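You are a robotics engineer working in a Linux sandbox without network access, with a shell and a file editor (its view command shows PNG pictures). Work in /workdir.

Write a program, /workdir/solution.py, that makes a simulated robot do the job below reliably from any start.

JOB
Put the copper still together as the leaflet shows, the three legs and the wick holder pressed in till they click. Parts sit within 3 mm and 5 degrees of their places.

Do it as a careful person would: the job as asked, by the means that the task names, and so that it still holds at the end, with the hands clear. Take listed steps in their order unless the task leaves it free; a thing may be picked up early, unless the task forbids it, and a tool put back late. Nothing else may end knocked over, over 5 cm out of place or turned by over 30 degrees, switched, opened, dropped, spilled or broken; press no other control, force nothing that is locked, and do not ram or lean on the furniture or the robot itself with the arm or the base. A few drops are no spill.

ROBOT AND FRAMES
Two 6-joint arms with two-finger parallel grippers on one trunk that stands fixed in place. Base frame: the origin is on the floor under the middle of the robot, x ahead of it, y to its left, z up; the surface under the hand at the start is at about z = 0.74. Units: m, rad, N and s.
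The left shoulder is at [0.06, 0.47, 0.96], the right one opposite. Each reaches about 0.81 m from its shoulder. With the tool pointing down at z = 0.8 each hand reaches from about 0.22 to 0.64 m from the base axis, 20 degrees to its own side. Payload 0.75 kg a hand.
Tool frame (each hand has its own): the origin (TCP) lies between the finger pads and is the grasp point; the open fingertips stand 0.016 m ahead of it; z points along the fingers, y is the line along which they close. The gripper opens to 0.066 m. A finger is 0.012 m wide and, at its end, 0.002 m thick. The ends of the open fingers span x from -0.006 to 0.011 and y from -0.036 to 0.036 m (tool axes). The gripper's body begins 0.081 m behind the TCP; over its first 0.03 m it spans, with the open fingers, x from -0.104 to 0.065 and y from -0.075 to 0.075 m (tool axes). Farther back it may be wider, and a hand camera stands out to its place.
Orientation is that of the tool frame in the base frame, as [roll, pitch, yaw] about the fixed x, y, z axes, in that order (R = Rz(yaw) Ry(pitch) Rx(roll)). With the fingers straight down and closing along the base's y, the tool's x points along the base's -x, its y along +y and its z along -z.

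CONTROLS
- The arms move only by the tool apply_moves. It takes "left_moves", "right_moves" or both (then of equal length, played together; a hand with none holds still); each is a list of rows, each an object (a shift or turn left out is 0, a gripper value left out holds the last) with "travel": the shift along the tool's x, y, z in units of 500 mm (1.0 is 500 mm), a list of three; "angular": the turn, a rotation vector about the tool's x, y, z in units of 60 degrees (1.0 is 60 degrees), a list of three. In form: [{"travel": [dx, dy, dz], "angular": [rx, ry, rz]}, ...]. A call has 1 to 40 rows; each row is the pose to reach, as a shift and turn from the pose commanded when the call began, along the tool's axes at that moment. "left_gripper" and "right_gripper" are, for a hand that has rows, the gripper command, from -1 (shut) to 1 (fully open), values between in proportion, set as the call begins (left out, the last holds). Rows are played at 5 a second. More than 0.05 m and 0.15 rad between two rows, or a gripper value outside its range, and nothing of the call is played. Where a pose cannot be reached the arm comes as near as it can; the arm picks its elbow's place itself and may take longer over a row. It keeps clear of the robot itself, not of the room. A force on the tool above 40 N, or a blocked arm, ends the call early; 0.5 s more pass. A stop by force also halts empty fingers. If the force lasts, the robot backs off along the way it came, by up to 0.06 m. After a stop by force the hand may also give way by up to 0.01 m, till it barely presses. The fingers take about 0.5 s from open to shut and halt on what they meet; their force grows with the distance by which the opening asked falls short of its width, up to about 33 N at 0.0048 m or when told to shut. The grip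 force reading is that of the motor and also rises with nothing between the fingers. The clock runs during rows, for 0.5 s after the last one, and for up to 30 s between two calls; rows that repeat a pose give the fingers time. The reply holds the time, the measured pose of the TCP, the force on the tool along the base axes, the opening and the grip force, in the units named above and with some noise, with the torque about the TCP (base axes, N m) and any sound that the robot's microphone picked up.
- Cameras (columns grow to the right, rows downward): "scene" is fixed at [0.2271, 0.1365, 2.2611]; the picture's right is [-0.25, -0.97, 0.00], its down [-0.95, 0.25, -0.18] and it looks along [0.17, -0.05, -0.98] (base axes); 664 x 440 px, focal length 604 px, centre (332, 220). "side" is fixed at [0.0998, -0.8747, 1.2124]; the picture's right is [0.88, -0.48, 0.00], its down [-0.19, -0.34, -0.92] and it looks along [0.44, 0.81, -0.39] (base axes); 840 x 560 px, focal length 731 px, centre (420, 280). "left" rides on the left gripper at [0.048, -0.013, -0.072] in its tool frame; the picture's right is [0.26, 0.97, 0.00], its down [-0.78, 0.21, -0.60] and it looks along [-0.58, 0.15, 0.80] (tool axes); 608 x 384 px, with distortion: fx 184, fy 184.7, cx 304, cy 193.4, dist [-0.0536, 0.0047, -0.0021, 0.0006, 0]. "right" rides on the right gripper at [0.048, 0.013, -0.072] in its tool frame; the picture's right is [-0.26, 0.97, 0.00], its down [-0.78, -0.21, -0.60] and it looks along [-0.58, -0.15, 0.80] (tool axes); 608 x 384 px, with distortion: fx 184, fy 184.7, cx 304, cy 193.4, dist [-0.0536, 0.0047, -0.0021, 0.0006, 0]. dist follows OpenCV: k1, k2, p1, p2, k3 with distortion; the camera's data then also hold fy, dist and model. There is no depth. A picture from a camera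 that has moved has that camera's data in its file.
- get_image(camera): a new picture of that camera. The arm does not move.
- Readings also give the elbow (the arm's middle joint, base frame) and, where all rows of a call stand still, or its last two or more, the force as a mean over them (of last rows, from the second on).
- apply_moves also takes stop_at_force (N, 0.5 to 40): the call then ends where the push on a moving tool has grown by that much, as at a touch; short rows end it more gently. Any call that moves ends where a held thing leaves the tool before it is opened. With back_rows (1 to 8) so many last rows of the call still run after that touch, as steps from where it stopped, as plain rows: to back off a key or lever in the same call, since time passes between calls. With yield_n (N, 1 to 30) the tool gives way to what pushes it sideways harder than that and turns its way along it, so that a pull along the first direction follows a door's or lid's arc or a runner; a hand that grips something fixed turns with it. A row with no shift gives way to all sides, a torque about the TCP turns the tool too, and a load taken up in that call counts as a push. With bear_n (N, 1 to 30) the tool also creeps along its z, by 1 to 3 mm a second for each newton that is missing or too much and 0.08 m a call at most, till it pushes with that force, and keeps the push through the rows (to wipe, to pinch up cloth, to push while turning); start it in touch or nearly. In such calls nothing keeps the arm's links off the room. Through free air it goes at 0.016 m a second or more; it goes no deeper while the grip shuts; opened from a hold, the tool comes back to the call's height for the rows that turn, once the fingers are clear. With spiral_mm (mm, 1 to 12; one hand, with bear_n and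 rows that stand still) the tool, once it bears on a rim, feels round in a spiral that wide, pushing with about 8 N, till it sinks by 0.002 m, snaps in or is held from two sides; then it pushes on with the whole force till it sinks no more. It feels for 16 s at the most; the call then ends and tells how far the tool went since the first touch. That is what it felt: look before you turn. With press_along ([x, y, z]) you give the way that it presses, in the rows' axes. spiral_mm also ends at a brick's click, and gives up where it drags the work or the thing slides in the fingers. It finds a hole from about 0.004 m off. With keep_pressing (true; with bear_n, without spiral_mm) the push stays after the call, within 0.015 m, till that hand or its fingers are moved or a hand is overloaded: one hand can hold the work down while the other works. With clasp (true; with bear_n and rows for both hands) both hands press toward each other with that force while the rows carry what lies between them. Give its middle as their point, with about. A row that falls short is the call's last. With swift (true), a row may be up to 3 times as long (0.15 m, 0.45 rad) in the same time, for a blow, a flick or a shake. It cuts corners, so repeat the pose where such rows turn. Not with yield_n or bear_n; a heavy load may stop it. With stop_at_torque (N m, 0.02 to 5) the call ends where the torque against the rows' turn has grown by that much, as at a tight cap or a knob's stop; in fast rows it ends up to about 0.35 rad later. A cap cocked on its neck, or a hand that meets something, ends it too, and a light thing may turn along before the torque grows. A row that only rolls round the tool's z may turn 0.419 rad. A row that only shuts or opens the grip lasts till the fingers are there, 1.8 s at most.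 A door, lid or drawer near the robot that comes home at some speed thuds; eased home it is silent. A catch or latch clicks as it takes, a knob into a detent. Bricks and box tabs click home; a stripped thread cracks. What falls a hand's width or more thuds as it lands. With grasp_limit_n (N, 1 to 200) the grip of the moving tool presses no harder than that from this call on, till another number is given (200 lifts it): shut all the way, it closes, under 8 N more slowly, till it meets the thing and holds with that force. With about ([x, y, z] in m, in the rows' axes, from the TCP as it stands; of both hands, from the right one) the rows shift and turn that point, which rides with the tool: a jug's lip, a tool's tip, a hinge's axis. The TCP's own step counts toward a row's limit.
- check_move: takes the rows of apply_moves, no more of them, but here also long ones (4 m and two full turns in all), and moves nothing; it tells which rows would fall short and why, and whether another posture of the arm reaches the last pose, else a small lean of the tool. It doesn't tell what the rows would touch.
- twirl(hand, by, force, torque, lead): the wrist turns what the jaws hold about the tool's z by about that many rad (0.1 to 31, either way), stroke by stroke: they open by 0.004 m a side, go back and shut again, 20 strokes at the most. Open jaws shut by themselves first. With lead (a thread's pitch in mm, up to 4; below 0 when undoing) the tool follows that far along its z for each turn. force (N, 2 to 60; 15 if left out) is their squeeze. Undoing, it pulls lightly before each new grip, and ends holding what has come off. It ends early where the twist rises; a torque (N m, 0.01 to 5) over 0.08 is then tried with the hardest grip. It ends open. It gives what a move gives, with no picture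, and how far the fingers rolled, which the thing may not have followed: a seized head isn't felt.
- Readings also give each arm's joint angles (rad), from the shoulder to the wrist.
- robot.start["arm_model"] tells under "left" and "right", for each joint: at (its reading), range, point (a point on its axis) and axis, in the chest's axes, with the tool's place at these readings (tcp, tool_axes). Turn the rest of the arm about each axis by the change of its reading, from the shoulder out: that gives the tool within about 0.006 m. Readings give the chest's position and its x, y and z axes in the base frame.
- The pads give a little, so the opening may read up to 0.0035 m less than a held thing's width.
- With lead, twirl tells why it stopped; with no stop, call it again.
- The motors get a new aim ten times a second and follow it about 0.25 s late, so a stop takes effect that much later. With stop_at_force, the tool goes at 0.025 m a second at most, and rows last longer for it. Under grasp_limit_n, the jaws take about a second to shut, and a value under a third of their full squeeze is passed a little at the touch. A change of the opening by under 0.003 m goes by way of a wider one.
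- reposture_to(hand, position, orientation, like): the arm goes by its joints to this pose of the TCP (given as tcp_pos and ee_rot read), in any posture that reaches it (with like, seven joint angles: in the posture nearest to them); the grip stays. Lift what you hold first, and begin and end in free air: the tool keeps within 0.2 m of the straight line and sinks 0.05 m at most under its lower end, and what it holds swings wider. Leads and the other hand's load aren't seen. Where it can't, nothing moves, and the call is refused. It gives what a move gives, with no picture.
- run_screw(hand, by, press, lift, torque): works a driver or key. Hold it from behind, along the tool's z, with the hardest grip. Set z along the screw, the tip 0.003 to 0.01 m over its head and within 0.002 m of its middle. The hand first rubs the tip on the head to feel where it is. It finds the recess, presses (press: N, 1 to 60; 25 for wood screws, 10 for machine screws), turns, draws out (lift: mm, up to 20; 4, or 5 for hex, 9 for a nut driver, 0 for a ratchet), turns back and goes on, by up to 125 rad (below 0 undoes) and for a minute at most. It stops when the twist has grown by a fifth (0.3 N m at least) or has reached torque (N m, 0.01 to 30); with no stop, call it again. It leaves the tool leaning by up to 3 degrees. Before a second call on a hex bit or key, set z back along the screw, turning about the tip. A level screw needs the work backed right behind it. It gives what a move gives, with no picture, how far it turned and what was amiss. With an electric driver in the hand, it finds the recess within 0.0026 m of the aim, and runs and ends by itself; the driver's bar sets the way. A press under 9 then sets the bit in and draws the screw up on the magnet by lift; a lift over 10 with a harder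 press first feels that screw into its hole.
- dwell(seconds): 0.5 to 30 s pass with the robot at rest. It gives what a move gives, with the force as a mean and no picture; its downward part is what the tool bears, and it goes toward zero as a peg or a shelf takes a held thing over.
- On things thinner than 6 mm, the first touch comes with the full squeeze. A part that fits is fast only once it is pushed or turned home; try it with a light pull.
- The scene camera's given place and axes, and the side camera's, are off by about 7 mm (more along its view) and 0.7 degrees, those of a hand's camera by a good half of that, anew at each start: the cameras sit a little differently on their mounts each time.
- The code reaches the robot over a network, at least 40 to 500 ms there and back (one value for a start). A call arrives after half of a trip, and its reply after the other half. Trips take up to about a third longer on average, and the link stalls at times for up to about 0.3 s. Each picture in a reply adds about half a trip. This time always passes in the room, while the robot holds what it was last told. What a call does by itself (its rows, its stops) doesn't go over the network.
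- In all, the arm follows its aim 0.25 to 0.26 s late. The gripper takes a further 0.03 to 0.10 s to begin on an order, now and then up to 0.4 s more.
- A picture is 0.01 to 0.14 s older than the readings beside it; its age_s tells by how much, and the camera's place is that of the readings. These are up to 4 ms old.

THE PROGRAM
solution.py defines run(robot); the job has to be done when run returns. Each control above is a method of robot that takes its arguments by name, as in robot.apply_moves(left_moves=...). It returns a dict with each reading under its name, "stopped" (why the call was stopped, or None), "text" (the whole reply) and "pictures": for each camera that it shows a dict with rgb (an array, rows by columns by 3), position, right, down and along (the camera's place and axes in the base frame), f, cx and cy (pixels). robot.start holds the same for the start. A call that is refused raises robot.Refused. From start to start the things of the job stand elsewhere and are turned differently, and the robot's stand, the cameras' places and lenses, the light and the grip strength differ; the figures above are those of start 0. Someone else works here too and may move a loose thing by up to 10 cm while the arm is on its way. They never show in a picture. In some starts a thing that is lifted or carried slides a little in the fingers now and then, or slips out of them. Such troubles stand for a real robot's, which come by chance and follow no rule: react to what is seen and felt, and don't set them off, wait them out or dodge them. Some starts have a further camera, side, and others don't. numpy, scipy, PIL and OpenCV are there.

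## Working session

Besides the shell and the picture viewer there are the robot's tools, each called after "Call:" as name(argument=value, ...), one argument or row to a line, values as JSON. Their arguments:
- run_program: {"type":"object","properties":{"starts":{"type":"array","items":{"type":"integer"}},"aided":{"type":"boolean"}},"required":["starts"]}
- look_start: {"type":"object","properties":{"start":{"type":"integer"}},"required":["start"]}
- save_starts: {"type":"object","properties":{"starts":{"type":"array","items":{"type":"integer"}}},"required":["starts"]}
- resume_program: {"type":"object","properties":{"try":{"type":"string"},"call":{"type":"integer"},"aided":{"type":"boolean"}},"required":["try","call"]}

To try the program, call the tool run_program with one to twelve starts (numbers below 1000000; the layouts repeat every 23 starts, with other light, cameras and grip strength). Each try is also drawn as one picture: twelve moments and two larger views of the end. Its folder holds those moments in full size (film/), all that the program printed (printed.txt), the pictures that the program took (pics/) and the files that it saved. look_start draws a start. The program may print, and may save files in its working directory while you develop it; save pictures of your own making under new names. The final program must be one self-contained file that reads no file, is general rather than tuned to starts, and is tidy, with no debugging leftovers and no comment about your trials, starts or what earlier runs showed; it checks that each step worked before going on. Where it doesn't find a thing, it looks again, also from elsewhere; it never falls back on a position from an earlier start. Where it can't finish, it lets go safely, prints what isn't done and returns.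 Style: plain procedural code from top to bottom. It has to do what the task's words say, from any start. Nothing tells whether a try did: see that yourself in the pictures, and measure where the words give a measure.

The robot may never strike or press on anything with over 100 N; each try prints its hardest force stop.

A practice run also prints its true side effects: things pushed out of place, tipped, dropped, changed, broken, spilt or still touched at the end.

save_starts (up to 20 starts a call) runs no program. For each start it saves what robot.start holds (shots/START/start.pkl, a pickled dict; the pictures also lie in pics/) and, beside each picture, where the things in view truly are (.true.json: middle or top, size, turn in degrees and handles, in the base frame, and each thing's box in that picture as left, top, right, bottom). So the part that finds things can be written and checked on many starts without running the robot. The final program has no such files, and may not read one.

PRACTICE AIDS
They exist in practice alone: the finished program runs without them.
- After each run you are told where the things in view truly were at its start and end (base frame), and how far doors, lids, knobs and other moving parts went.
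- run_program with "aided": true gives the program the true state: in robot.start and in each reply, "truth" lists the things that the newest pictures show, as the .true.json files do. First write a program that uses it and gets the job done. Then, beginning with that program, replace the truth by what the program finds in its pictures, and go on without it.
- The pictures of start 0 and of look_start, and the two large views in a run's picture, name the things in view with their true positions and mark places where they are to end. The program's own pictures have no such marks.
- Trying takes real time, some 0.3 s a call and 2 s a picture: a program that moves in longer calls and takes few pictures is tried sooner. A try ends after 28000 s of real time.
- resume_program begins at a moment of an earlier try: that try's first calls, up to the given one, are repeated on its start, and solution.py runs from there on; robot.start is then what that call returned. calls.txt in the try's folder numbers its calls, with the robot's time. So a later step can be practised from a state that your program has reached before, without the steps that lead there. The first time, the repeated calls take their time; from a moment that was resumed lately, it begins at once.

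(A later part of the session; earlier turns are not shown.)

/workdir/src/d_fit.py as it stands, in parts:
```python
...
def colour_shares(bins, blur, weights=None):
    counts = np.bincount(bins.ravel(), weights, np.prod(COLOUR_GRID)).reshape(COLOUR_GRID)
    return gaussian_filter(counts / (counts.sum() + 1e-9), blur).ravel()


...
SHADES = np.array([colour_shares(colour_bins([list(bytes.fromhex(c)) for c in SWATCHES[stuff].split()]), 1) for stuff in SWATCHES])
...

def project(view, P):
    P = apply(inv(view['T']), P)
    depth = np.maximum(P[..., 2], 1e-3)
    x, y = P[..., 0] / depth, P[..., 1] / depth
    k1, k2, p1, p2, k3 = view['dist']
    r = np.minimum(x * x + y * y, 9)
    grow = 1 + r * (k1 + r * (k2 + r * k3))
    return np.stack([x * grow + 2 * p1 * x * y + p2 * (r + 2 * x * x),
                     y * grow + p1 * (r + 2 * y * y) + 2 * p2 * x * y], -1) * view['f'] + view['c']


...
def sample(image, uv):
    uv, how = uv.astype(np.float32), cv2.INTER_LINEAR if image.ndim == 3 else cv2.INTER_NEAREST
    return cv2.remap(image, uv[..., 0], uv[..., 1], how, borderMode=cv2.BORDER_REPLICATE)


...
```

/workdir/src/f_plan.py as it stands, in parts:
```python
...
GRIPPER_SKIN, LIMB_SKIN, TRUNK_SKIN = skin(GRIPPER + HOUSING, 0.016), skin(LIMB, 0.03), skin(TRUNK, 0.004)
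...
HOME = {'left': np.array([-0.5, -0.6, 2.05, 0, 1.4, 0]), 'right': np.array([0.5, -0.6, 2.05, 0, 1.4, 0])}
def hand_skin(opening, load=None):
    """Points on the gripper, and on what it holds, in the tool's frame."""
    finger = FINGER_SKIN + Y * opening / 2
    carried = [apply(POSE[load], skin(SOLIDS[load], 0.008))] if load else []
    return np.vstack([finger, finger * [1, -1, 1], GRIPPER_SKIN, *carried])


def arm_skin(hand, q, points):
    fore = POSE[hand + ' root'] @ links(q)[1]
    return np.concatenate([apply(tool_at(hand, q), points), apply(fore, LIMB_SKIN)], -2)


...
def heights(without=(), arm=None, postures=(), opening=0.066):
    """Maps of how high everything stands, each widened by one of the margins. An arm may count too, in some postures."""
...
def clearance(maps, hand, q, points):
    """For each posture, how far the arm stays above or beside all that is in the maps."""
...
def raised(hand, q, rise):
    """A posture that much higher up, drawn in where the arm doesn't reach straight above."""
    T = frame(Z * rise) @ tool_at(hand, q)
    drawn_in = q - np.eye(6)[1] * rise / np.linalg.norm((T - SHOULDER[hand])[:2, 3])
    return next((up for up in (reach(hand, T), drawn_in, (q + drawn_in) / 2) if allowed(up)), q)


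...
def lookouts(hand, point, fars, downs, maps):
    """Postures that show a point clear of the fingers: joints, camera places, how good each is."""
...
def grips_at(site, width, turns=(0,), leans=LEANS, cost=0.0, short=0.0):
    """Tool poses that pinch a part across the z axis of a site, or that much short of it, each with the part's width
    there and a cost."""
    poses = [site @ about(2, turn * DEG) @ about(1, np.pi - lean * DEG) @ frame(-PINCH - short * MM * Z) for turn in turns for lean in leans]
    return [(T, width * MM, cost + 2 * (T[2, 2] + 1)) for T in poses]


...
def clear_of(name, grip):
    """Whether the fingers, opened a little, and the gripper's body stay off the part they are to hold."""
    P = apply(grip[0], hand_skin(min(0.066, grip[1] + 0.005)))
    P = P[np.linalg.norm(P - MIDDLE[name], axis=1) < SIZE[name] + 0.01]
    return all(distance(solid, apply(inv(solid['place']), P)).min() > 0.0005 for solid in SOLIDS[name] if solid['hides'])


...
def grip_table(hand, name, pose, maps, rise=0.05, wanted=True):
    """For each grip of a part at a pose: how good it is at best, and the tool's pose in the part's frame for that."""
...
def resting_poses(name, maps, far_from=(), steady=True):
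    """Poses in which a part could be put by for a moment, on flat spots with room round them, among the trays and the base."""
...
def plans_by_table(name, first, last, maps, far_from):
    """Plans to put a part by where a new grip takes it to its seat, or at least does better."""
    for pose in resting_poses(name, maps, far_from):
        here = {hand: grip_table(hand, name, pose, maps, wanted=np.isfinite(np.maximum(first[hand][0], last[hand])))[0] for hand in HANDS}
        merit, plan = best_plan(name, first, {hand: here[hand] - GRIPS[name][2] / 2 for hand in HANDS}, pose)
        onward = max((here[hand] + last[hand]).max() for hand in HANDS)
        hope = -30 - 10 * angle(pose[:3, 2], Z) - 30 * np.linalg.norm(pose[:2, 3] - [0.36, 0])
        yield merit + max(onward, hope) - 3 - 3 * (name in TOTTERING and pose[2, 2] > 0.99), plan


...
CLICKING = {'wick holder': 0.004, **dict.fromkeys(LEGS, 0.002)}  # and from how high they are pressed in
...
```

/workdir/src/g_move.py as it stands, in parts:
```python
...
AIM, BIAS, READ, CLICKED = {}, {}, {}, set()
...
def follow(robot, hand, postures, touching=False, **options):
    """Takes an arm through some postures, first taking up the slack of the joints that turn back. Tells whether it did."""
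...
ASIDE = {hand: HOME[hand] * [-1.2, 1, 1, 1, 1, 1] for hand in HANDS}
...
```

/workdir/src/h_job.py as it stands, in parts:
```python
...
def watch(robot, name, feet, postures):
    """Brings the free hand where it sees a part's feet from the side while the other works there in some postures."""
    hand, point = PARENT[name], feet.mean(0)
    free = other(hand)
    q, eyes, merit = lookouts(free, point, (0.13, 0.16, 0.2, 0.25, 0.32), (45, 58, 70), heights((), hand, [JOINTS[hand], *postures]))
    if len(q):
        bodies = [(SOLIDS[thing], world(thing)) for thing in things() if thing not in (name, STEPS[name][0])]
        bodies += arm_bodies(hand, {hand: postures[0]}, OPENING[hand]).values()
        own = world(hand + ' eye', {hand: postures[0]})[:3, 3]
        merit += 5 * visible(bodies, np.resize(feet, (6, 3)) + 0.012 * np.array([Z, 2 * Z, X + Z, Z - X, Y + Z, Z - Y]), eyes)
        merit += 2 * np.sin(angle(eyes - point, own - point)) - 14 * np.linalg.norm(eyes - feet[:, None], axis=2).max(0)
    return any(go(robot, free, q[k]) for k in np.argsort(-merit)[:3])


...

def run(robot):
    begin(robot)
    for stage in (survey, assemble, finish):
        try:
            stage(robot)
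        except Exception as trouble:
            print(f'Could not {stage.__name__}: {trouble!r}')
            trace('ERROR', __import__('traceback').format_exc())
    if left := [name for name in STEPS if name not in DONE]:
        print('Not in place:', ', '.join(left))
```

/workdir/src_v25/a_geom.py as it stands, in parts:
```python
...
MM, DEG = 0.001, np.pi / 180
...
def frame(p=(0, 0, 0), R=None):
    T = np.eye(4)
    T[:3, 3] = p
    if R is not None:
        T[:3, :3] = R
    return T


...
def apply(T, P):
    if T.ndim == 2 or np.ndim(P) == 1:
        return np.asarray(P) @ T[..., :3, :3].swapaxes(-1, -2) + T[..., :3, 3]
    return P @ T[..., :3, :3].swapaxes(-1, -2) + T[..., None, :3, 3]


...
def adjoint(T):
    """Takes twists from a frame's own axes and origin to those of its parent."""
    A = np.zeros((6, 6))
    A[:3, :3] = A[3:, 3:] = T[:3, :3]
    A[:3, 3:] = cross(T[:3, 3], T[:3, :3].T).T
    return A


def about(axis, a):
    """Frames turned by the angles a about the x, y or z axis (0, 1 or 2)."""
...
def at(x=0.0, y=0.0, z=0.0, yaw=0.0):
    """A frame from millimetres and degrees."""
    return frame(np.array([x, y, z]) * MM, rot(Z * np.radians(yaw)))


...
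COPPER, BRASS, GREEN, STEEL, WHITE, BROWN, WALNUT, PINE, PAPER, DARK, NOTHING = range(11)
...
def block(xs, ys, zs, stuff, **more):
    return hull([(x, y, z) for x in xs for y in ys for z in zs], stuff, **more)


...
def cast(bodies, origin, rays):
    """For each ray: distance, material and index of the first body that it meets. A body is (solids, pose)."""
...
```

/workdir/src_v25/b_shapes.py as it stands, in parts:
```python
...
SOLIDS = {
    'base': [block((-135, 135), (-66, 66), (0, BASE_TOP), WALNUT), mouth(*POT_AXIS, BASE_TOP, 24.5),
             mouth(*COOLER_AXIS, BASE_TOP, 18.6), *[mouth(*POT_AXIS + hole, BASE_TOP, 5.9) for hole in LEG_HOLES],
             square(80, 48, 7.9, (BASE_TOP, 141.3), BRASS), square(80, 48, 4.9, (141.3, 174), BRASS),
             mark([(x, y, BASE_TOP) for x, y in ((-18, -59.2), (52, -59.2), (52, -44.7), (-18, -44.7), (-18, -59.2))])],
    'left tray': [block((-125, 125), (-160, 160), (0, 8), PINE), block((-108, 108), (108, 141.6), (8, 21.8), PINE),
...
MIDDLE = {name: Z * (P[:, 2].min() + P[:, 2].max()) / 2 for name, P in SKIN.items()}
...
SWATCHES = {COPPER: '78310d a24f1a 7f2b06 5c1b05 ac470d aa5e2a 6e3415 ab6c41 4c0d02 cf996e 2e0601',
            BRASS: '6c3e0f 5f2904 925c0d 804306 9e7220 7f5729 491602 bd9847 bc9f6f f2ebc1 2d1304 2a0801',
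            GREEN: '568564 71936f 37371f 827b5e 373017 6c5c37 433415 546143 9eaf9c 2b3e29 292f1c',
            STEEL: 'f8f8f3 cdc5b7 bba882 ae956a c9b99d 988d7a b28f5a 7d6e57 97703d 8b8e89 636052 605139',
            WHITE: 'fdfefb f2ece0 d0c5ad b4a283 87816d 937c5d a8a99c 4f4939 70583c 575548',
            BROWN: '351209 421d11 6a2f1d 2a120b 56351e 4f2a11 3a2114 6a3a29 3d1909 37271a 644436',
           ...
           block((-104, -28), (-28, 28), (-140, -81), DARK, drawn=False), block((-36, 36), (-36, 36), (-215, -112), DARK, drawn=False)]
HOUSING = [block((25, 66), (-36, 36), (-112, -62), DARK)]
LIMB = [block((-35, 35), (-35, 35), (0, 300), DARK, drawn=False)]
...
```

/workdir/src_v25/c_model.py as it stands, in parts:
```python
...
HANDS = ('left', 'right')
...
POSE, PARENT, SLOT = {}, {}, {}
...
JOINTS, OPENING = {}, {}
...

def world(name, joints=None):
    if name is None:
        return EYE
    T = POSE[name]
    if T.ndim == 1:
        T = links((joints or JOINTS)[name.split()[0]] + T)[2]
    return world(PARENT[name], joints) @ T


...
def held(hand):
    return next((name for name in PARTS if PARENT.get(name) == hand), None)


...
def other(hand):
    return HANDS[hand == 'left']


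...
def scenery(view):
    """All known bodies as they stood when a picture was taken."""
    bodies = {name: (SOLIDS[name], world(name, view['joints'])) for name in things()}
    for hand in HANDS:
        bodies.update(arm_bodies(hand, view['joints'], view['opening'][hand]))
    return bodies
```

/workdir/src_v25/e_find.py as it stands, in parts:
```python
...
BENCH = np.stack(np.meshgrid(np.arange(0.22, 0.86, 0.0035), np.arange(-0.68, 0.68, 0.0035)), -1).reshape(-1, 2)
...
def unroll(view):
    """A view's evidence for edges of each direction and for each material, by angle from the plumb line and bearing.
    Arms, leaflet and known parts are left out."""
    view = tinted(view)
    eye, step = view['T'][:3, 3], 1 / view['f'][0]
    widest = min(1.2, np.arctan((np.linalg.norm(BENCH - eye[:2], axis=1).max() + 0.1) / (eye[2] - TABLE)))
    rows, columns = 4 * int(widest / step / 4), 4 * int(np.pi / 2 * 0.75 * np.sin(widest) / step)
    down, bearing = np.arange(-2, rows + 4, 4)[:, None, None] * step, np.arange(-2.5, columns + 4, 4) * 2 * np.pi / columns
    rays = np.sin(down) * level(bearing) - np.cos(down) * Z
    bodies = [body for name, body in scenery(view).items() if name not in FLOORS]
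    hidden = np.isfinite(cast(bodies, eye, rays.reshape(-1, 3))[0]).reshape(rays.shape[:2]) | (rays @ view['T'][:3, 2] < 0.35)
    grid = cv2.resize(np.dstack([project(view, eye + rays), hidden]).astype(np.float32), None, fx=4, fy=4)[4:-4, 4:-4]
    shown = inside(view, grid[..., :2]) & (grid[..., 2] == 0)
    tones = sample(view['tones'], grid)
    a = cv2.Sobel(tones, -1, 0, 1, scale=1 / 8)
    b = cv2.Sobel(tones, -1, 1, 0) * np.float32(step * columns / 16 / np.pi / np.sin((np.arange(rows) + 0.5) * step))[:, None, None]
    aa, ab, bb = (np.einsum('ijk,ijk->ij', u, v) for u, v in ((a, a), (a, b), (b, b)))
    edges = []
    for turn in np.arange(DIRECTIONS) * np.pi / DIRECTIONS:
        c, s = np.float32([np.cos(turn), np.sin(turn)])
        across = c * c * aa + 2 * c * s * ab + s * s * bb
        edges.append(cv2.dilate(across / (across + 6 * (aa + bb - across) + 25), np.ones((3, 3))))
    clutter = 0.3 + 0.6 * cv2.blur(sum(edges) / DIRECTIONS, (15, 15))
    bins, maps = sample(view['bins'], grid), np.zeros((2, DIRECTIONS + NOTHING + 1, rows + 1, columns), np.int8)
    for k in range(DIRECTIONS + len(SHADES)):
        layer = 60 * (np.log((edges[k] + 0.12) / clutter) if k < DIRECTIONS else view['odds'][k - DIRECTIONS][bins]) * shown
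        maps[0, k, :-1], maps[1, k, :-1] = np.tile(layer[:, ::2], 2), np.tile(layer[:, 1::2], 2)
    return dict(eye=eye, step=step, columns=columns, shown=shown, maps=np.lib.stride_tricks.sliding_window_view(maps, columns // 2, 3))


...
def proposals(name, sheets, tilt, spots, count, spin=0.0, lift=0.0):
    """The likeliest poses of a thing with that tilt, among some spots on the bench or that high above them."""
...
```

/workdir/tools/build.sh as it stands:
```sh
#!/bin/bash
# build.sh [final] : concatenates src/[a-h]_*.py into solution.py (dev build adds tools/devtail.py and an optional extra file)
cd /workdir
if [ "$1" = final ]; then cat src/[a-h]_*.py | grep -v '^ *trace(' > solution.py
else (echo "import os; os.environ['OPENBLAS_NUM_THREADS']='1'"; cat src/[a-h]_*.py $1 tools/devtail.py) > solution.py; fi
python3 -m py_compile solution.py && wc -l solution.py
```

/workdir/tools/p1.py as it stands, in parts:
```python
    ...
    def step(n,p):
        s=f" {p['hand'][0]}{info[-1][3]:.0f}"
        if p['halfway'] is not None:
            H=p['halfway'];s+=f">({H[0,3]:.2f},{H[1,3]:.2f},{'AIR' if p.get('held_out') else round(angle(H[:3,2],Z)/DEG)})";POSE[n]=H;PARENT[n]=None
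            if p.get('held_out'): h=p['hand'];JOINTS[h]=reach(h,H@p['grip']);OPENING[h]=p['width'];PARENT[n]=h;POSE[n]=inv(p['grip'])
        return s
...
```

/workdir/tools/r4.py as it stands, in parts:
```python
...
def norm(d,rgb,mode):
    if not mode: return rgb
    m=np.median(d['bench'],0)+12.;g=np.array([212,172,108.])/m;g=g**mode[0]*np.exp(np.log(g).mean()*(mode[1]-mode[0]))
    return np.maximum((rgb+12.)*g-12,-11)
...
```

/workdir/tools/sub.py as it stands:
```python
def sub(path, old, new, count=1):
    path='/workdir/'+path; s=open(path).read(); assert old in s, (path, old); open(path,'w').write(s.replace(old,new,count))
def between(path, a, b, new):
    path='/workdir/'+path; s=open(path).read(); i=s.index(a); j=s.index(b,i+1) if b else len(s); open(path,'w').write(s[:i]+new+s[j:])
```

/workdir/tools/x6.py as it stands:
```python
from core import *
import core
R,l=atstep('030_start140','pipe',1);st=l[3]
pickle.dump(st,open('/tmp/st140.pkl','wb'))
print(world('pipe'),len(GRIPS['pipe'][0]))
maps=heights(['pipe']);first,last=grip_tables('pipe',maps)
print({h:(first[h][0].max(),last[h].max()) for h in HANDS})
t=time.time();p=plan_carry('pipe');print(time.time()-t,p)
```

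```bash
cd /workdir; sed -n 165,270p src/e_find.py; sed -n 1,60p src/b_shapes.py; cat tools/lint.py
```

```text
def colour_evidence(views, name):
    """How far the colours in the views speak for a thing at its pose in the model."""
    total = 0.0
    for view in map(tinted, views):
        bodies, eye = scenery(view), view['T'][:3, 3]
        if in_sight(view, bodies, name):
            P = apply(bodies[name][1], SKIN[name][::max(1, len(SKIN[name]) // 80)] * 0.9 + MIDDLE[name] * 0.1)
            uv, rays = project(view, P), unit(P - eye)
            depth, stuff, _ = cast([bodies.pop(name)], eye, rays)
            beyond, behind, _ = cast(bodies.values(), eye, rays)
            seen = (depth < beyond) & inside(view, uv) & (rays @ view['T'][:3, 2] > 0.3)
            odds = view['odds'][:, sample(view['bins'], uv[None])[0]]
            gain = np.choose(stuff, odds) - np.maximum(np.choose(behind, odds), 0)
            count = 3 * seen.mean() * SIZE[name] / np.linalg.norm(P[0] - eye) * view['f'][0]
            total += gain[seen].sum() / max(1, seen.sum()) * count / (4 + count / 30)
    return total


def try_pose(name, T, views):
    """Fits a thing to the views from a guess. Gives the evidence for it, the share of its edges found and its pose."""
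    enter(name, T, *((4, 8) if name in PARTS else ((5, 5, 0.2), (0.05, 0.05, 2))))
    result = fit(views, [name], (7, 4, 3))
    POSE[name] = T = T @ screw(result['x'][SLOT[name]])
    evidence = result['score'] + colour_evidence(views, name)
    taken = any(np.linalg.norm(centre(part) - centre(name)) < 0.012 for part in things() if part in ROUND and part != name)
    forget(name)
    return evidence - 1000 * (taken and name in ROUND), result['match'].get(name, 0), T


def vacant(name, spots):
    """The spots where a thing could be without cutting into a known one."""
    if name.endswith('tray'):
        spots = spots[spots[:, 1] * (1 if name.startswith('left') else -1) > 0]
    for known in things() if name != 'leaflet' else ():
        P = apply(inv(world(known)), np.c_[spots, ground(spots) + 0.012])
        if name not in PARTS:
            if known not in PARTS:
                low, high = SKIN[known].min(0), SKIN[known].max(0)
                spots = spots[np.maximum(low - P, P - high)[:, :2].max(1) > (0.04 if name == 'base' else 0.09)]
        elif known in ROUND:
            girth = 0.02 if known in LEGS else 0.6 * (SIZE[known] + min(SIZE[name], 0.03))
            spots = spots[np.linalg.norm(P - MIDDLE[known], axis=1) > girth]
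        elif known == 'leaflet':
            spots = spots[(np.abs(P[:, 0]) > 0.22) | (P[:, 1] < 0)]
        elif known == 'base':
            spots = spots[distance(square(80, 48, 7.9, (0, 174), BRASS), P) > 0.012]
    return spots


def search(name, views, sheets, spots, thorough=False):
    """Looks for a thing among some spots, upright and in every way it can lean or lie. Gives trials of try_pose."""
    forget(name)
    spots, guesses = vacant(name, spots), []
    if len(spots):
        found = proposals(name, sheets, 0, spots, 4 if name in PARTS else 7)
        near = np.any([np.linalg.norm(spots - apply(T, MIDDLE[name])[:2], axis=1) < 0.02 for _, T in found], 0)
        tilts = [0.28] * (name in ROUND) + other_rests(name)
        for tilt in tilts:
            found += proposals(name, sheets, tilt, spots if thorough else spots[near], 3)
        found.sort(key=lambda proposal: -proposal[0])
        if thorough and name in ROUND:
            near = np.linalg.norm(spots - apply(found[0][1], MIDDLE[name])[:2], axis=1) < 0.02
            for tilt in np.arange(0.6, np.pi, 0.3):
                if np.abs(tilt - np.array(tilts)).min() > 0.15:
                    found += proposals(name, sheets, tilt, spots[near], 1)
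            found.sort(key=lambda proposal: -proposal[0])
        for score, T in found:
            rivals = sum(np.linalg.norm(apply(T, MIDDLE[name]) - apply(G, MIDDLE[name])) < 0.025 for G in guesses)
            likely = score > (0.3 if thorough else 0.55) * found[0][0] or len(guesses) < 2
            if likely and len(guesses) < (14 if thorough else 7) and (rivals < (5 if thorough else 2) or T[2, 2] > 0.999):
                guesses.append(T)
    return [try_pose(name, T, views) for T in guesses]


def search_askew(name, views, sheets):
    """Like search, for a part that may have fallen anyhow and be propped up on others."""
    tilts, spins = np.arange(0, 1.6 if name == 'ring' else 3.2, 0.26), np.arange(8 if name in ('bracket', 'pipe') else 1) * 45 * DEG
    found = [(*proposals(name, sheets, tilt, BENCH, 1, spin, lift)[0], tilt, spin) for tilt in tilts for spin in spins for lift in (0.005, 0.035)]
    finer = []
    for _, T, tilt, spin in sorted(found, key=lambda proposal: -proposal[0])[:10]:
        near = BENCH[np.linalg.norm(BENCH - apply(T, MIDDLE[name])[:2], axis=1) < 0.035]
        finer += [proposals(name, sheets, tilt, near, 1, spin, lift)[0] for lift in np.arange(0, 0.075, 0.008)]
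    return [try_pose(name, T, views) for _, T in sorted(finer, key=lambda proposal: -proposal[0])[:12]]


def ranked(trials):
    return sorted([*trials, (-np.inf, 0, None)], key=lambda trial: -trial[0])


def recognise(name, views, sheets, spots, guesses=(), thorough=False, enough=20):
    """Takes a thing into the model if the views show it, trying some guesses first. Gives the trials, best first."""
    trials = ranked(try_pose(name, T, views) for T in guesses)
    if trials[0][0] < 25 or trials[0][1] < 0.45:
        trials = ranked(trials + search(name, views, sheets, spots, thorough))
    if thorough:
        turns = [EYE] + [turn_about(Z * SKIN[name][:, 2].mean(), np.pi * Y)] * (name in ROUND)
        turns += [at(yaw=yaw) for yaw in range(15, 120, 15) if name == 'ring']
        trials = ranked(try_pose(name, T @ turn, views) for _, match, T in trials[:3] if match for turn in turns)
    evidence, match, T = trials[0]
    trace('recognise', name, round(max(evidence, -99)), round(match, 2))
    if evidence > enough and match > 0.33:
        enter(name, T, *((2, 3) if name in PARTS else ((3, 3, 0.2), (0.05, 0.05, 1))))
        accept(fit(views, [name], (3,)))
    return trials


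# ---------------------------------------------------------------- the kit, in mm

def square(x, y, half, zs, stuff):
    return block((x - half, x + half), (y - half, y + half), zs, stuff)


def finger(side):
    """One finger in the tool's frame with the grip shut; its inner face slopes away from the tip."""
    def face(x, z, off=0.0):
        return x, side * (0.2 + 0.093 * (16 - z) + off), z

    tip = [face(8.8, 16), face(-1.4, 16)]
    back = [face(8.8, 16, 1), (18.5, side * 20.1, -30)]
    root = [(x, side * y, z) for x, z in ((20, -40), (25, -44), (27.5, -50), (26.5, -57), (20, -85), (-22, -85), (-24, -55))
            for y in (6, 26)]
    return [hull(tip + back + [face(-1.4, 16, 1), face(19.5, -38), face(-24.3, -50), (19.5, side * 23, -38),
                               (-24.3, side * 26, -50), face(-24, -60), face(20, -60)], DARK, drawn=False),
            hull(root, DARK, drawn=False),
            mark([face(19.5, -38), *tip, face(-24.3, -50)], -side * Y),
            mark([face(10.7, -42), face(2.6, -2.1), face(-15.2, -53)], -side * Y), mark(back, X)]


POT_AXIS, COOLER_AXIS, BASE_TOP = np.array([-65.0, -4.0]), np.array([80.0, -4.0]), 22.2
LEG_HOLES = 44 * level(np.radians([90, 210, 330]))[:, :2]
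LEGS = ('first leg', 'second leg', 'third leg')
LEG = [lathe([(0, 0, STEEL), (4.5, 0), (5.5, 1), (5.5, 12.2, GREEN), (8, 12.2), (8, 78), (3.9, 78, STEEL), (3.9, 85.5),
              (2.5, 87), (0, 87)])]
SOLIDS = {
    'base': [block((-135, 135), (-66, 66), (0, BASE_TOP), WALNUT), mouth(*POT_AXIS, BASE_TOP, 24.5),
             mouth(*COOLER_AXIS, BASE_TOP, 18.6), *[mouth(*POT_AXIS + hole, BASE_TOP, 5.9) for hole in LEG_HOLES],
             square(80, 48, 7.9, (BASE_TOP, 141.3), BRASS), square(80, 48, 4.9, (141.3, 174), BRASS),
             mark([(x, y, BASE_TOP) for x, y in ((-18, -59.2), (52, -59.2), (52, -44.7), (-18, -44.7), (-18, -59.2))])],
    'left tray': [block((-125, 125), (-160, 160), (0, 8), PINE), block((-108, 108), (108, 141.6), (8, 21.8), PINE),
                  mouth(38.2, 125, 21.8, 6.4), mouth(86, 125, 21.8, 3.4),
                  *[block((-111, -1), (y - 2.8, y + 2.8), (8, 16.5), PINE) for y in (-115, -65)]],
    'right tray': [block((-125, 125), (-160, 160), (0, 8), PINE), square(-71.8, 130, 13.8, (8, 49), PINE),
                   square(73.2, 130, 13.8, (8, 21.6), PINE), square(88.1, 50, 21.9, (8, 19.7), PINE),
                   square(80.1, -60, 17.9, (8, 23.9), PINE)],
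    'leaflet': [hull([(x, y + k, z) for x in (-214, 214) for y, z in ((0, 3), (153, 260)) for k in (0, 3)], PAPER),
                block((-212, 212), (4, 193), (0, 3), PAPER),
                hull([(x, y, z) for x in (-130, 130) for y, z in ((8, 0), (135, 210), (170, 0))], PAPER, drawn=False)],
    'burner': [lathe([(0, 0, STEEL), (23, 0), (24, 1), (24, 26), (22, 28.4, STEEL), (11, 32.2), (11, 38), (6.3, 38),
                      (6.3, 26), (0, 26)])],
    'wick holder': [lathe([(0, 0, BRASS), (5, 0), (6, 1), (6, 8.2), (11.8, 8.2), (11.8, 17), (4, 17), (4, 20),
                           (3.4, 20, WHITE), (3.4, 27), (2.4, 28), (0, 28)])],
    'burner with wick': [lathe([(0, 0, STEEL), (23, 0), (24, 1), (24, 26), (22, 28.4, STEEL), (11, 32.2), (11, 38.2, BRASS),
                                (11.8, 38.2), (11.8, 47), (4, 47), (4, 50), (3.4, 50, WHITE), (3.4, 57), (2.4, 58), (0, 58)])],
    **{leg: LEG for leg in LEGS},
    'ring': [lathe([(33, 0, GREEN), (54, 0), (54, 5), (33, 5)]), *[mouth(*hole, 5, 4.5) for hole in LEG_HOLES]],
    'pot': [lathe([(0, 0, COPPER), (30.9, 0), (30.9, 4.3), (39.1, 11), (41.5, 20), (41.7, 29), (40.5, 37), (37, 45),
                   (29.3, 53.5), (28.4, 54, BRASS), (28.4, 70), (26, 70), (26, 55, COPPER), (38, 29), (30, 5), (0, 5)])],
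    'grid': [lathe([(0, 0, STEEL), (25, 0), (25, 1.7), (3.3, 1.7), (3.3, 14.8), (7, 14.8), (7, 25), (6, 26), (0, 26)])],
    'column': [lathe([(23, 0, BRASS), (24.8, 0), (25.6, 0.8), (25.6, 9.5, COPPER), (28.4, 9.5), (28.4, 46), (26.5, 46),
                      (26.5, 11.5, BRASS), (23, 9.5)])],
    'onion head': [lathe([(0, 0, BRASS), (24.6, 0), (25.4, 0.8), (25.4, 10.4, COPPER), (29, 10.5), (30.5, 14), (30.9, 20),
                          (28.9, 26), (23.6, 32), (12.9, 37.5), (9.5, 42.1, BRASS), (9.5, 53), (7.2, 53),
                          (5.1, 51.5), (5.1, 40), (0, 40)])],
    'bottle': [lathe([(0, 0, BROWN), (17, 0), (18, 1), (18, 36), (17.2, 41.5), (8.8, 48.8), (8.8, 60), (6, 60), (6, 45),
import ast,sys,builtins,collections
src=open('/workdir/solution.py').read();T=ast.parse(src)
loads=collections.Counter(n.id for n in ast.walk(T) if isinstance(n,ast.Name) and isinstance(n.ctx,ast.Load))
top=set()
for n in T.body:
    if isinstance(n,ast.FunctionDef): top.add(n.name)
    elif isinstance(n,(ast.Import,ast.ImportFrom)): top|={(a.asname or a.name) for a in n.names}
    else: top|={x.id for x in ast.walk(n) if isinstance(x,ast.Name) and isinstance(x.ctx,ast.Store)}
print('unused top',[n for n in top if not loads[n]])
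used_value=collections.Counter();stmt={id(n.value) for n in ast.walk(T) if isinstance(n,ast.Expr)}
for n in ast.walk(T):
    if isinstance(n,ast.Call) and isinstance(n.func,ast.Name) and id(n) not in stmt: used_value[n.func.id]+=1
for f in T.body:
    if isinstance(f,ast.FunctionDef):
        st={x.id for x in ast.walk(f) if isinstance(x,ast.Name) and isinstance(x.ctx,ast.Store)}|{a.arg for x in ast.walk(f) if isinstance(x,ast.arguments) for a in x.args+x.kwonlyargs+[y for y in (x.vararg,x.kwarg) if y]}|{x.name for x in ast.walk(f) if isinstance(x,(ast.FunctionDef,ast.ExceptHandler)) and x is not f and x.name}
        ld={x.id for x in ast.walk(f) if isinstance(x,ast.Name) and isinstance(x.ctx,ast.Load)}
        if st-ld-{'_'}: print(f.name,'unused',st-ld-{'_'})
        if ld-st-top-set(dir(builtins)): print(f.name,'UNDEFINED',ld-st-top-set(dir(builtins)))
        if any(isinstance(x,ast.Return) and x.value is not None for x in ast.walk(f)) and not used_value[f.name] and loads[f.name]: print(f.name,'value never used?')
        if not ast.get_docstring(f) and f.end_lineno-f.lineno>5: print(f.name,'no doc')
L=src.split('\n');print(len(L),'lines; >130:',[i+1 for i,l in enumerate(L) if len(l)>130])
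```

```bash
cd /workdir; export OPENBLAS_NUM_THREADS=1; tools/build.sh final; python3 tools/lint.py; awk 'length>130{print FILENAME":"FNR": "$0}' src/*.py | grep -v 'trace('
```

```text
2224 solution.py
unused top []
world no doc
project no doc
run no doc
2225 lines; >130: [142, 163, 385, 398, 399, 402, 461, 551, 584, 788, 791, 815, 827, 1009, 1010, 1070, 1170, 1235, 1244, 1282, 1329, 1397, 1788, 1842, 1965, 2123]
src/a_geom.py:142:                 rim=P[:, 0] > plain * MM, crease=crease & (P[:, 0] > plain * MM), face=np.flatnonzero(2 * P[:, 0] + step[:, 0] > 0),
src/a_geom.py:163:                 corners=P[H.simplices], place=EYE, drawn=drawn, hides=hides, middle=middle, radius=np.linalg.norm(P - middle, axis=1).max())
src/b_shapes.py:88: HOLDERS = {'ring': [('left tray', at(-56, -90, 16.5, yaw)) for yaw in range(0, 120, 15)], 'pipe': [('right tray', at(0.7, 130, 11.7))],
src/b_shapes.py:101: GRIPPER = [block((-28, 28), (-72, 72), (-112, -81), DARK, drawn=False), block((-25, 26), (-60, 60), (-81, -68.5), DARK, drawn=False),
src/b_shapes.py:102:            block((-104, -28), (-28, 28), (-140, -81), DARK, drawn=False), block((-36, 36), (-36, 36), (-215, -112), DARK, drawn=False)]
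src/b_shapes.py:105: TRUNK = [block((60, 168), (-620, 620), (830, 835), DARK), *[lathe([(0, 990, DARK), (80, 990), (0, 1000)], at(60, y)) for y in (470, -470)]]
src/c_model.py:59:     spreads = adjoint(frame(MIDDLE.get(name, 0)) if pivot is None else pivot) * np.r_[np.ones(3) * shifts * MM, np.ones(3) * turns * DEG]
src/c_model.py:149:     return {hand + ' finger': (FINGERS[1], tool @ frame(Y * opening / 2)), hand + ' thumb': (FINGERS[-1], tool @ frame(-Y * opening / 2)),
src/d_fit.py:23: SHADES = np.array([colour_shares(colour_bins([list(bytes.fromhex(c)) for c in SWATCHES[stuff].split()]), 1) for stuff in SWATCHES])
src/e_find.py:20:         free = np.isinf(cast([body for name, body in scenery(view).items() if name not in SOLIDS or name == 'leaflet'], eye, rays)[0])
src/e_find.py:23:         odds[:len(SHADES)] = np.clip(np.log((SHADES + 3e-5) / (colour_shares(sample(bins, uv[None]), 0.8, area) + 1e-4)) / 3, -0.7, 1)
src/e_find.py:47:     b = cv2.Sobel(tones, -1, 1, 0) * np.float32(step * columns / 16 / np.pi / np.sin((np.arange(rows) + 0.5) * step))[:, None, None]
src/e_find.py:59:     return dict(eye=eye, step=step, columns=columns, shown=shown, maps=np.lib.stride_tricks.sliding_window_view(maps, columns // 2, 3))
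src/e_find.py:241:     tilts, spins = np.arange(0, 1.6 if name == 'ring' else 3.2, 0.26), np.arange(8 if name in ('bracket', 'pipe') else 1) * 45 * DEG
src/e_find.py:242:     found = [(*proposals(name, sheets, tilt, BENCH, 1, spin, lift)[0], tilt, spin) for tilt in tilts for spin in spins for lift in (0.005, 0.035)]
src/f_plan.py:35:         P = np.vstack([arm_skin(arm, q, hand_skin(opening, None if held(arm) in without else held(arm))), apply(upper, LIMB_SKIN)])
src/f_plan.py:135:             for via in ([], [raised(hand, (a + b) / 2, 0.08)], [drawn_in], [np.r_[a[:1], drawn_in[1:]], np.r_[b[:1], drawn_in[1:]]]):
src/f_plan.py:200:     poses = [site @ about(2, turn * DEG) @ about(1, np.pi - lean * DEG) @ frame(-PINCH - short * MM * Z) for turn in turns for lean in leans]
src/f_plan.py:209:     return grips_at(at(x, 0, z) @ about(1, (90 + slope) * DEG), 11.4, range(0, 360, 15), np.outer([50, 70, 90, 110, 130], [1, -1]).ravel(), **more)
src/f_plan.py:247: GRIPS = {name: [np.array(column) for column in zip(*[grip for grip in grips if clear_of(name, grip)])] for name, grips in GRIPS.items()}
src/f_plan.py:294:     merit[k] = np.where(gap > 0.0019, -cost[k] - 0.01 / np.maximum(np.minimum(gap, clearance(maps, hand, q[k], wide)), 0.002), -np.inf)
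src/f_plan.py:362:         here = {hand: grip_table(hand, name, pose, maps, wanted=np.isfinite(np.maximum(first[hand][0], last[hand])))[0] for hand in HANDS}
src/g_move.py:294:             if name not in POSE and evidence > 0 and sum(np.linalg.norm(T[:3, 3] - P) < 0.04 for P in tried) < 1 + (evidence > 10):
src/g_move.py:351:         follow(robot, hand, [raised(hand, JOINTS[hand], 0.05), np.r_[JOINTS[hand][:1], HOME[hand][1:]], ASIDE[hand]], **{hand + '_gripper': 1})
src/h_job.py:75:     q, eyes, merit = lookouts(free, point, (0.13, 0.16, 0.2, 0.25, 0.32), (45, 58, 70), heights((), hand, [JOINTS[hand], *postures]))
src/h_job.py:238:         if name in CLICKED or name not in CLICKING and height < (0.0015 if attempt < 2 else 0.003 if attempt < 4 else depth - 0.004):
```

```bash
cd /workdir; cp -r src src_v26; cd tools; export OPENBLAS_NUM_THREADS=1; cat > e3.py <<'EOF'
from sub import *
sub('src/a_geom.py',"""crease=crease & (P[:, 0] > plain * MM), face=np.flatnonzero(2 * P[:, 0] + step[:, 0] > 0),
                middle=apply(place, middle), radius""","""crease=crease & (P[:, 0] > plain * MM), middle=apply(place, middle),
                face=np.flatnonzero(2 * P[:, 0] + step[:, 0] > 0), radius""")
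sub('src/a_geom.py',"hides=hides, middle=middle, radius=np.linalg","hides=hides, middle=middle,\n                radius=np.linalg")
sub('src/b_shapes.py',"range(0, 120, 15)], 'pipe': [","range(0, 120, 15)],\n           'pipe': [")
between('src/b_shapes.py',"GRIPPER = [","HOUSING =","""GRIPPER = [block(xs, (-y, y), zs, DARK, drawn=False) for xs, y, zs in (
    ((-28, 28), 72, (-112, -81)), ((-25, 26), 60, (-81, -68.5)), ((-104, -28), 28, (-140, -81)), ((-36, 36), 36, (-215, -112)))]
""")
sub('src/b_shapes.py',"(830, 835), DARK), *[lathe","(830, 835), DARK),\n         *[lathe")
sub('src/c_model.py',"""    spreads = adjoint(frame(MIDDLE.get(name, 0)) if pivot is None else pivot) * np.r_""","""    pivot = frame(MIDDLE.get(name, 0)) if pivot is None else pivot
    spreads = adjoint(pivot) * np.r_""")
sub('src/c_model.py',"""opening / 2)), hand + ' thumb'""","""opening / 2)),
            hand + ' thumb'""")
sub('src/c_model.py',"""def world(name, joints=None):
""",'''def world(name, joints=None):
    """A thing's pose in the base frame, with the arms as they are or at some other readings."""
''')
sub('src/d_fit.py',"""def project(view, P):
""",'''def project(view, P):
    """The pixels at which a view shows some points."""
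''')
sub('src/d_fit.py',"for c in SWATCHES[stuff].split()]), 1) for stuff in SWATCHES])","for c in row.split()]), 1) for row in SWATCHES.values()])")
sub('src/e_find.py',"""        free = np.isinf(cast([body for name, body in scenery(view).items() if name not in SOLIDS or name == 'leaflet'], eye, rays)[0])
""","""        covers = [body for name, body in scenery(view).items() if name not in SOLIDS or name == 'leaflet']
        free = np.isinf(cast(covers, eye, rays)[0])
""")
sub('src/e_find.py',"""        odds[:len(SHADES)] = np.clip(np.log((SHADES + 3e-5) / (colour_shares(sample(bins, uv[None]), 0.8, area) + 1e-4)) / 3, -0.7, 1)
""","""        common = colour_shares(sample(bins, uv[None]), 0.8, area)
        odds[:len(SHADES)] = np.clip(np.log((SHADES + 3e-5) / (common + 1e-4)) / 3, -0.7, 1)
""")
sub('src/e_find.py',"""    a = cv2.Sobel(tones, -1, 0, 1, scale=1 / 8)
    b = cv2.Sobel(tones, -1, 1, 0) * np.float32(step * columns / 16 / np.pi / np.sin((np.arange(rows) + 0.5) * step))[:, None, None]
""","""    stretch = np.float32(step * columns / 16 / np.pi / np.sin((np.arange(rows) + 0.5) * step))
    a, b = cv2.Sobel(tones, -1, 0, 1, scale=1 / 8), cv2.Sobel(tones, -1, 1, 0) * stretch[:, None, None]
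""")
sub('src/e_find.py',"""    return dict(eye=eye, step=step, columns=columns, shown=shown, maps=np.lib.stride_tricks.sliding_window_view(maps, columns // 2, 3))
""","""    maps = np.lib.stride_tricks.sliding_window_view(maps, columns // 2, 3)
    return dict(eye=eye, step=step, columns=columns, shown=shown, maps=maps)
""")
between('src/e_find.py',"    tilts, spins = np.arange(0, 1.6","    finer = []","""    tilts = np.arange(0, 1.6 if name == 'ring' else 3.2, 0.26)
    spins = np.arange(8 if name in ('bracket', 'pipe') else 1) * 45 * DEG
    found = [(*proposals(name, sheets, tilt, BENCH, 1, spin, lift)[0], tilt, spin)
             for tilt in tilts for spin in spins for lift in (0.005, 0.035)]
""")
sub('src/f_plan.py',"""        P = np.vstack([arm_skin(arm, q, hand_skin(opening, None if held(arm) in without else held(arm))), apply(upper, LIMB_SKIN)])
""","""        points = hand_skin(opening, None if held(arm) in without else held(arm))
        P = np.vstack([arm_skin(arm, q, points), apply(upper, LIMB_SKIN)])
""")
sub('src/f_plan.py',"""            for via in ([], [raised(hand, (a + b) / 2, 0.08)], [drawn_in], [np.r_[a[:1], drawn_in[1:]], np.r_[b[:1], drawn_in[1:]]]):
""","""            swung = [np.r_[end[:1], drawn_in[1:]] for end in (a, b)]
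            for via in ([], [raised(hand, (a + b) / 2, 0.08)], [drawn_in], swung):
""")
sub('src/f_plan.py',"short * MM * Z) for turn in turns for lean","short * MM * Z)\n             for turn in turns for lean")
sub('src/f_plan.py',"""    return grips_at(at(x, 0, z) @ about(1, (90 + slope) * DEG), 11.4, range(0, 360, 15), np.outer([50, 70, 90, 110, 130], [1, -1]).ravel(), **more)
""","""    leans = np.outer([50, 70, 90, 110, 130], [1, -1]).ravel()
    return grips_at(at(x, 0, z) @ about(1, (90 + slope) * DEG), 11.4, range(0, 360, 15), leans, **more)
""")
sub('src/f_plan.py',"if clear_of(name, grip)])] for name, grips","if clear_of(name, grip)])]\n         for name, grips")
sub('src/f_plan.py',"""    merit[k] = np.where(gap > 0.0019, -cost[k] - 0.01 / np.maximum(np.minimum(gap, clearance(maps, hand, q[k], wide)), 0.002), -np.inf)
""","""    room = np.maximum(np.minimum(gap, clearance(maps, hand, q[k], wide)), 0.002)
    merit[k] = np.where(gap > 0.0019, -cost[k] - 0.01 / room, -np.inf)
""")
sub('src/f_plan.py',"""    for pose in resting_poses(name, maps, far_from):
        here = {hand: grip_table(hand, name, pose, maps, wanted=np.isfinite(np.maximum(first[hand][0], last[hand])))[0] for hand in HANDS}
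""","""    useful = {hand: np.isfinite(np.maximum(first[hand][0], last[hand])) for hand in HANDS}
    for pose in resting_poses(name, maps, far_from):
        here = {hand: grip_table(hand, name, pose, maps, wanted=useful[hand])[0] for hand in HANDS}
""")
sub('src/g_move.py',"""            if name not in POSE and evidence > 0 and sum(np.linalg.norm(T[:3, 3] - P) < 0.04 for P in tried) < 1 + (evidence > 10):
""","""            if name in POSE or evidence <= 0:
                break
            if sum(np.linalg.norm(T[:3, 3] - P) < 0.04 for P in tried) < 1 + (evidence > 10):
""")
sub('src/g_move.py',"""        follow(robot, hand, [raised(hand, JOINTS[hand], 0.05), np.r_[JOINTS[hand][:1], HOME[hand][1:]], ASIDE[hand]], **{hand + '_gripper': 1})
""","""        postures = [raised(hand, JOINTS[hand], 0.05), np.r_[JOINTS[hand][:1], HOME[hand][1:]], ASIDE[hand]]
        follow(robot, hand, postures, **{hand + '_gripper': 1})
""")
sub('src/h_job.py',"""    free = other(hand)
    q, eyes, merit = lookouts(free, point, (0.13, 0.16, 0.2, 0.25, 0.32), (45, 58, 70), heights((), hand, [JOINTS[hand], *postures]))
""","""    free, maps = other(hand), heights((), hand, [JOINTS[hand], *postures])
    q, eyes, merit = lookouts(free, point, (0.13, 0.16, 0.2, 0.25, 0.32), (45, 58, 70), maps)
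""")
sub('src/h_job.py',"""        if name in CLICKED or name not in CLICKING and height < (0.0015 if attempt < 2 else 0.003 if attempt < 4 else depth - 0.004):
""","""        low_enough = 0.0015 if attempt < 2 else 0.003 if attempt < 4 else depth - 0.004
        if name in CLICKED or name not in CLICKING and height < low_enough:
""")
sub('src/h_job.py',"""def run(robot):
""",'''def run(robot):
    """Finds the kit, puts it together and clears the hands. Prints whatever is left undone."""
''')
EOF
python3 e3.py; cd ..; tools/build.sh final; python3 tools/lint.py; tools/build.sh; cd tools; python3 x6.py | head -6; df -h /workdir | tail -1
```

```text
2248 solution.py
unused top []
2249 lines; >130: []
2332 solution.py
[[-0.33 -0.15 -0.93  0.71]
 [-0.94 -0.03  0.34 -0.24]
 [-0.08  0.99 -0.13  0.75]
 [ 0.    0.    0.    1.  ]] 1532
{'left': (np.float64(-inf), np.float64(-0.9053049149928734)), 'right': (np.float64(-4.533281741996716), np.float64(-2.046299430527011))}
plan pipe right -16.135316342626417 [  0.    -0.   100.    35.     0.    91.51]
/dev/vda        252G   13G   69G  16% /
```

Call:
run_program(
  starts=[140,147,148,149,151,152,153,154],
  aided=true,
)

```text
start 140: the simulator could not run this start; take another

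start 147: the simulator could not run this start; take another

start 148: the simulator could not run this start; take another

start 149: the simulator could not run this start; take another

start 151: the simulator could not run this start; take another

start 152: the simulator could not run this start; take another

start 153: the simulator could not run this start; take another

start 154: the simulator could not run this start; take another
```

```bash
cd /workdir; ls runs | tail -12; ls runs/031* 2>/dev/null | head -20; free -m; ps aux --sort=-rss | head -5 | cut -c1-200
```

```text
028_start135
028_start136
028_start137
028_start138
030_start135
030_start139
030_start140
030_start141
030_start142
030_start143
030_start144
030_start146
               total        used        free      shared  buff/cache   available
Mem:            3984         391        2801          13        1072        3592
Swap:              0           0           0
USER       PID %CPU %MEM    VSZ   RSS TTY      STAT START   TIME COMMAND
root         1  1.9  0.3  66512 13928 ?        S<Ll 12:21   0:58 /process_api --firecracker-init --addr 0.0.0.0:2024 --max-ws-buffer-size 32768 --block-local-connections --log-vsock-port 5002 --contro
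agent     3448  0.0  0.1   5768  4788 ?        Ss   12:29   0:00 bash /dev/fd/3
agent     4602  0.0  0.1   7112  4240 ?        R    13:11   0:00 ps aux --sort=-rss
```

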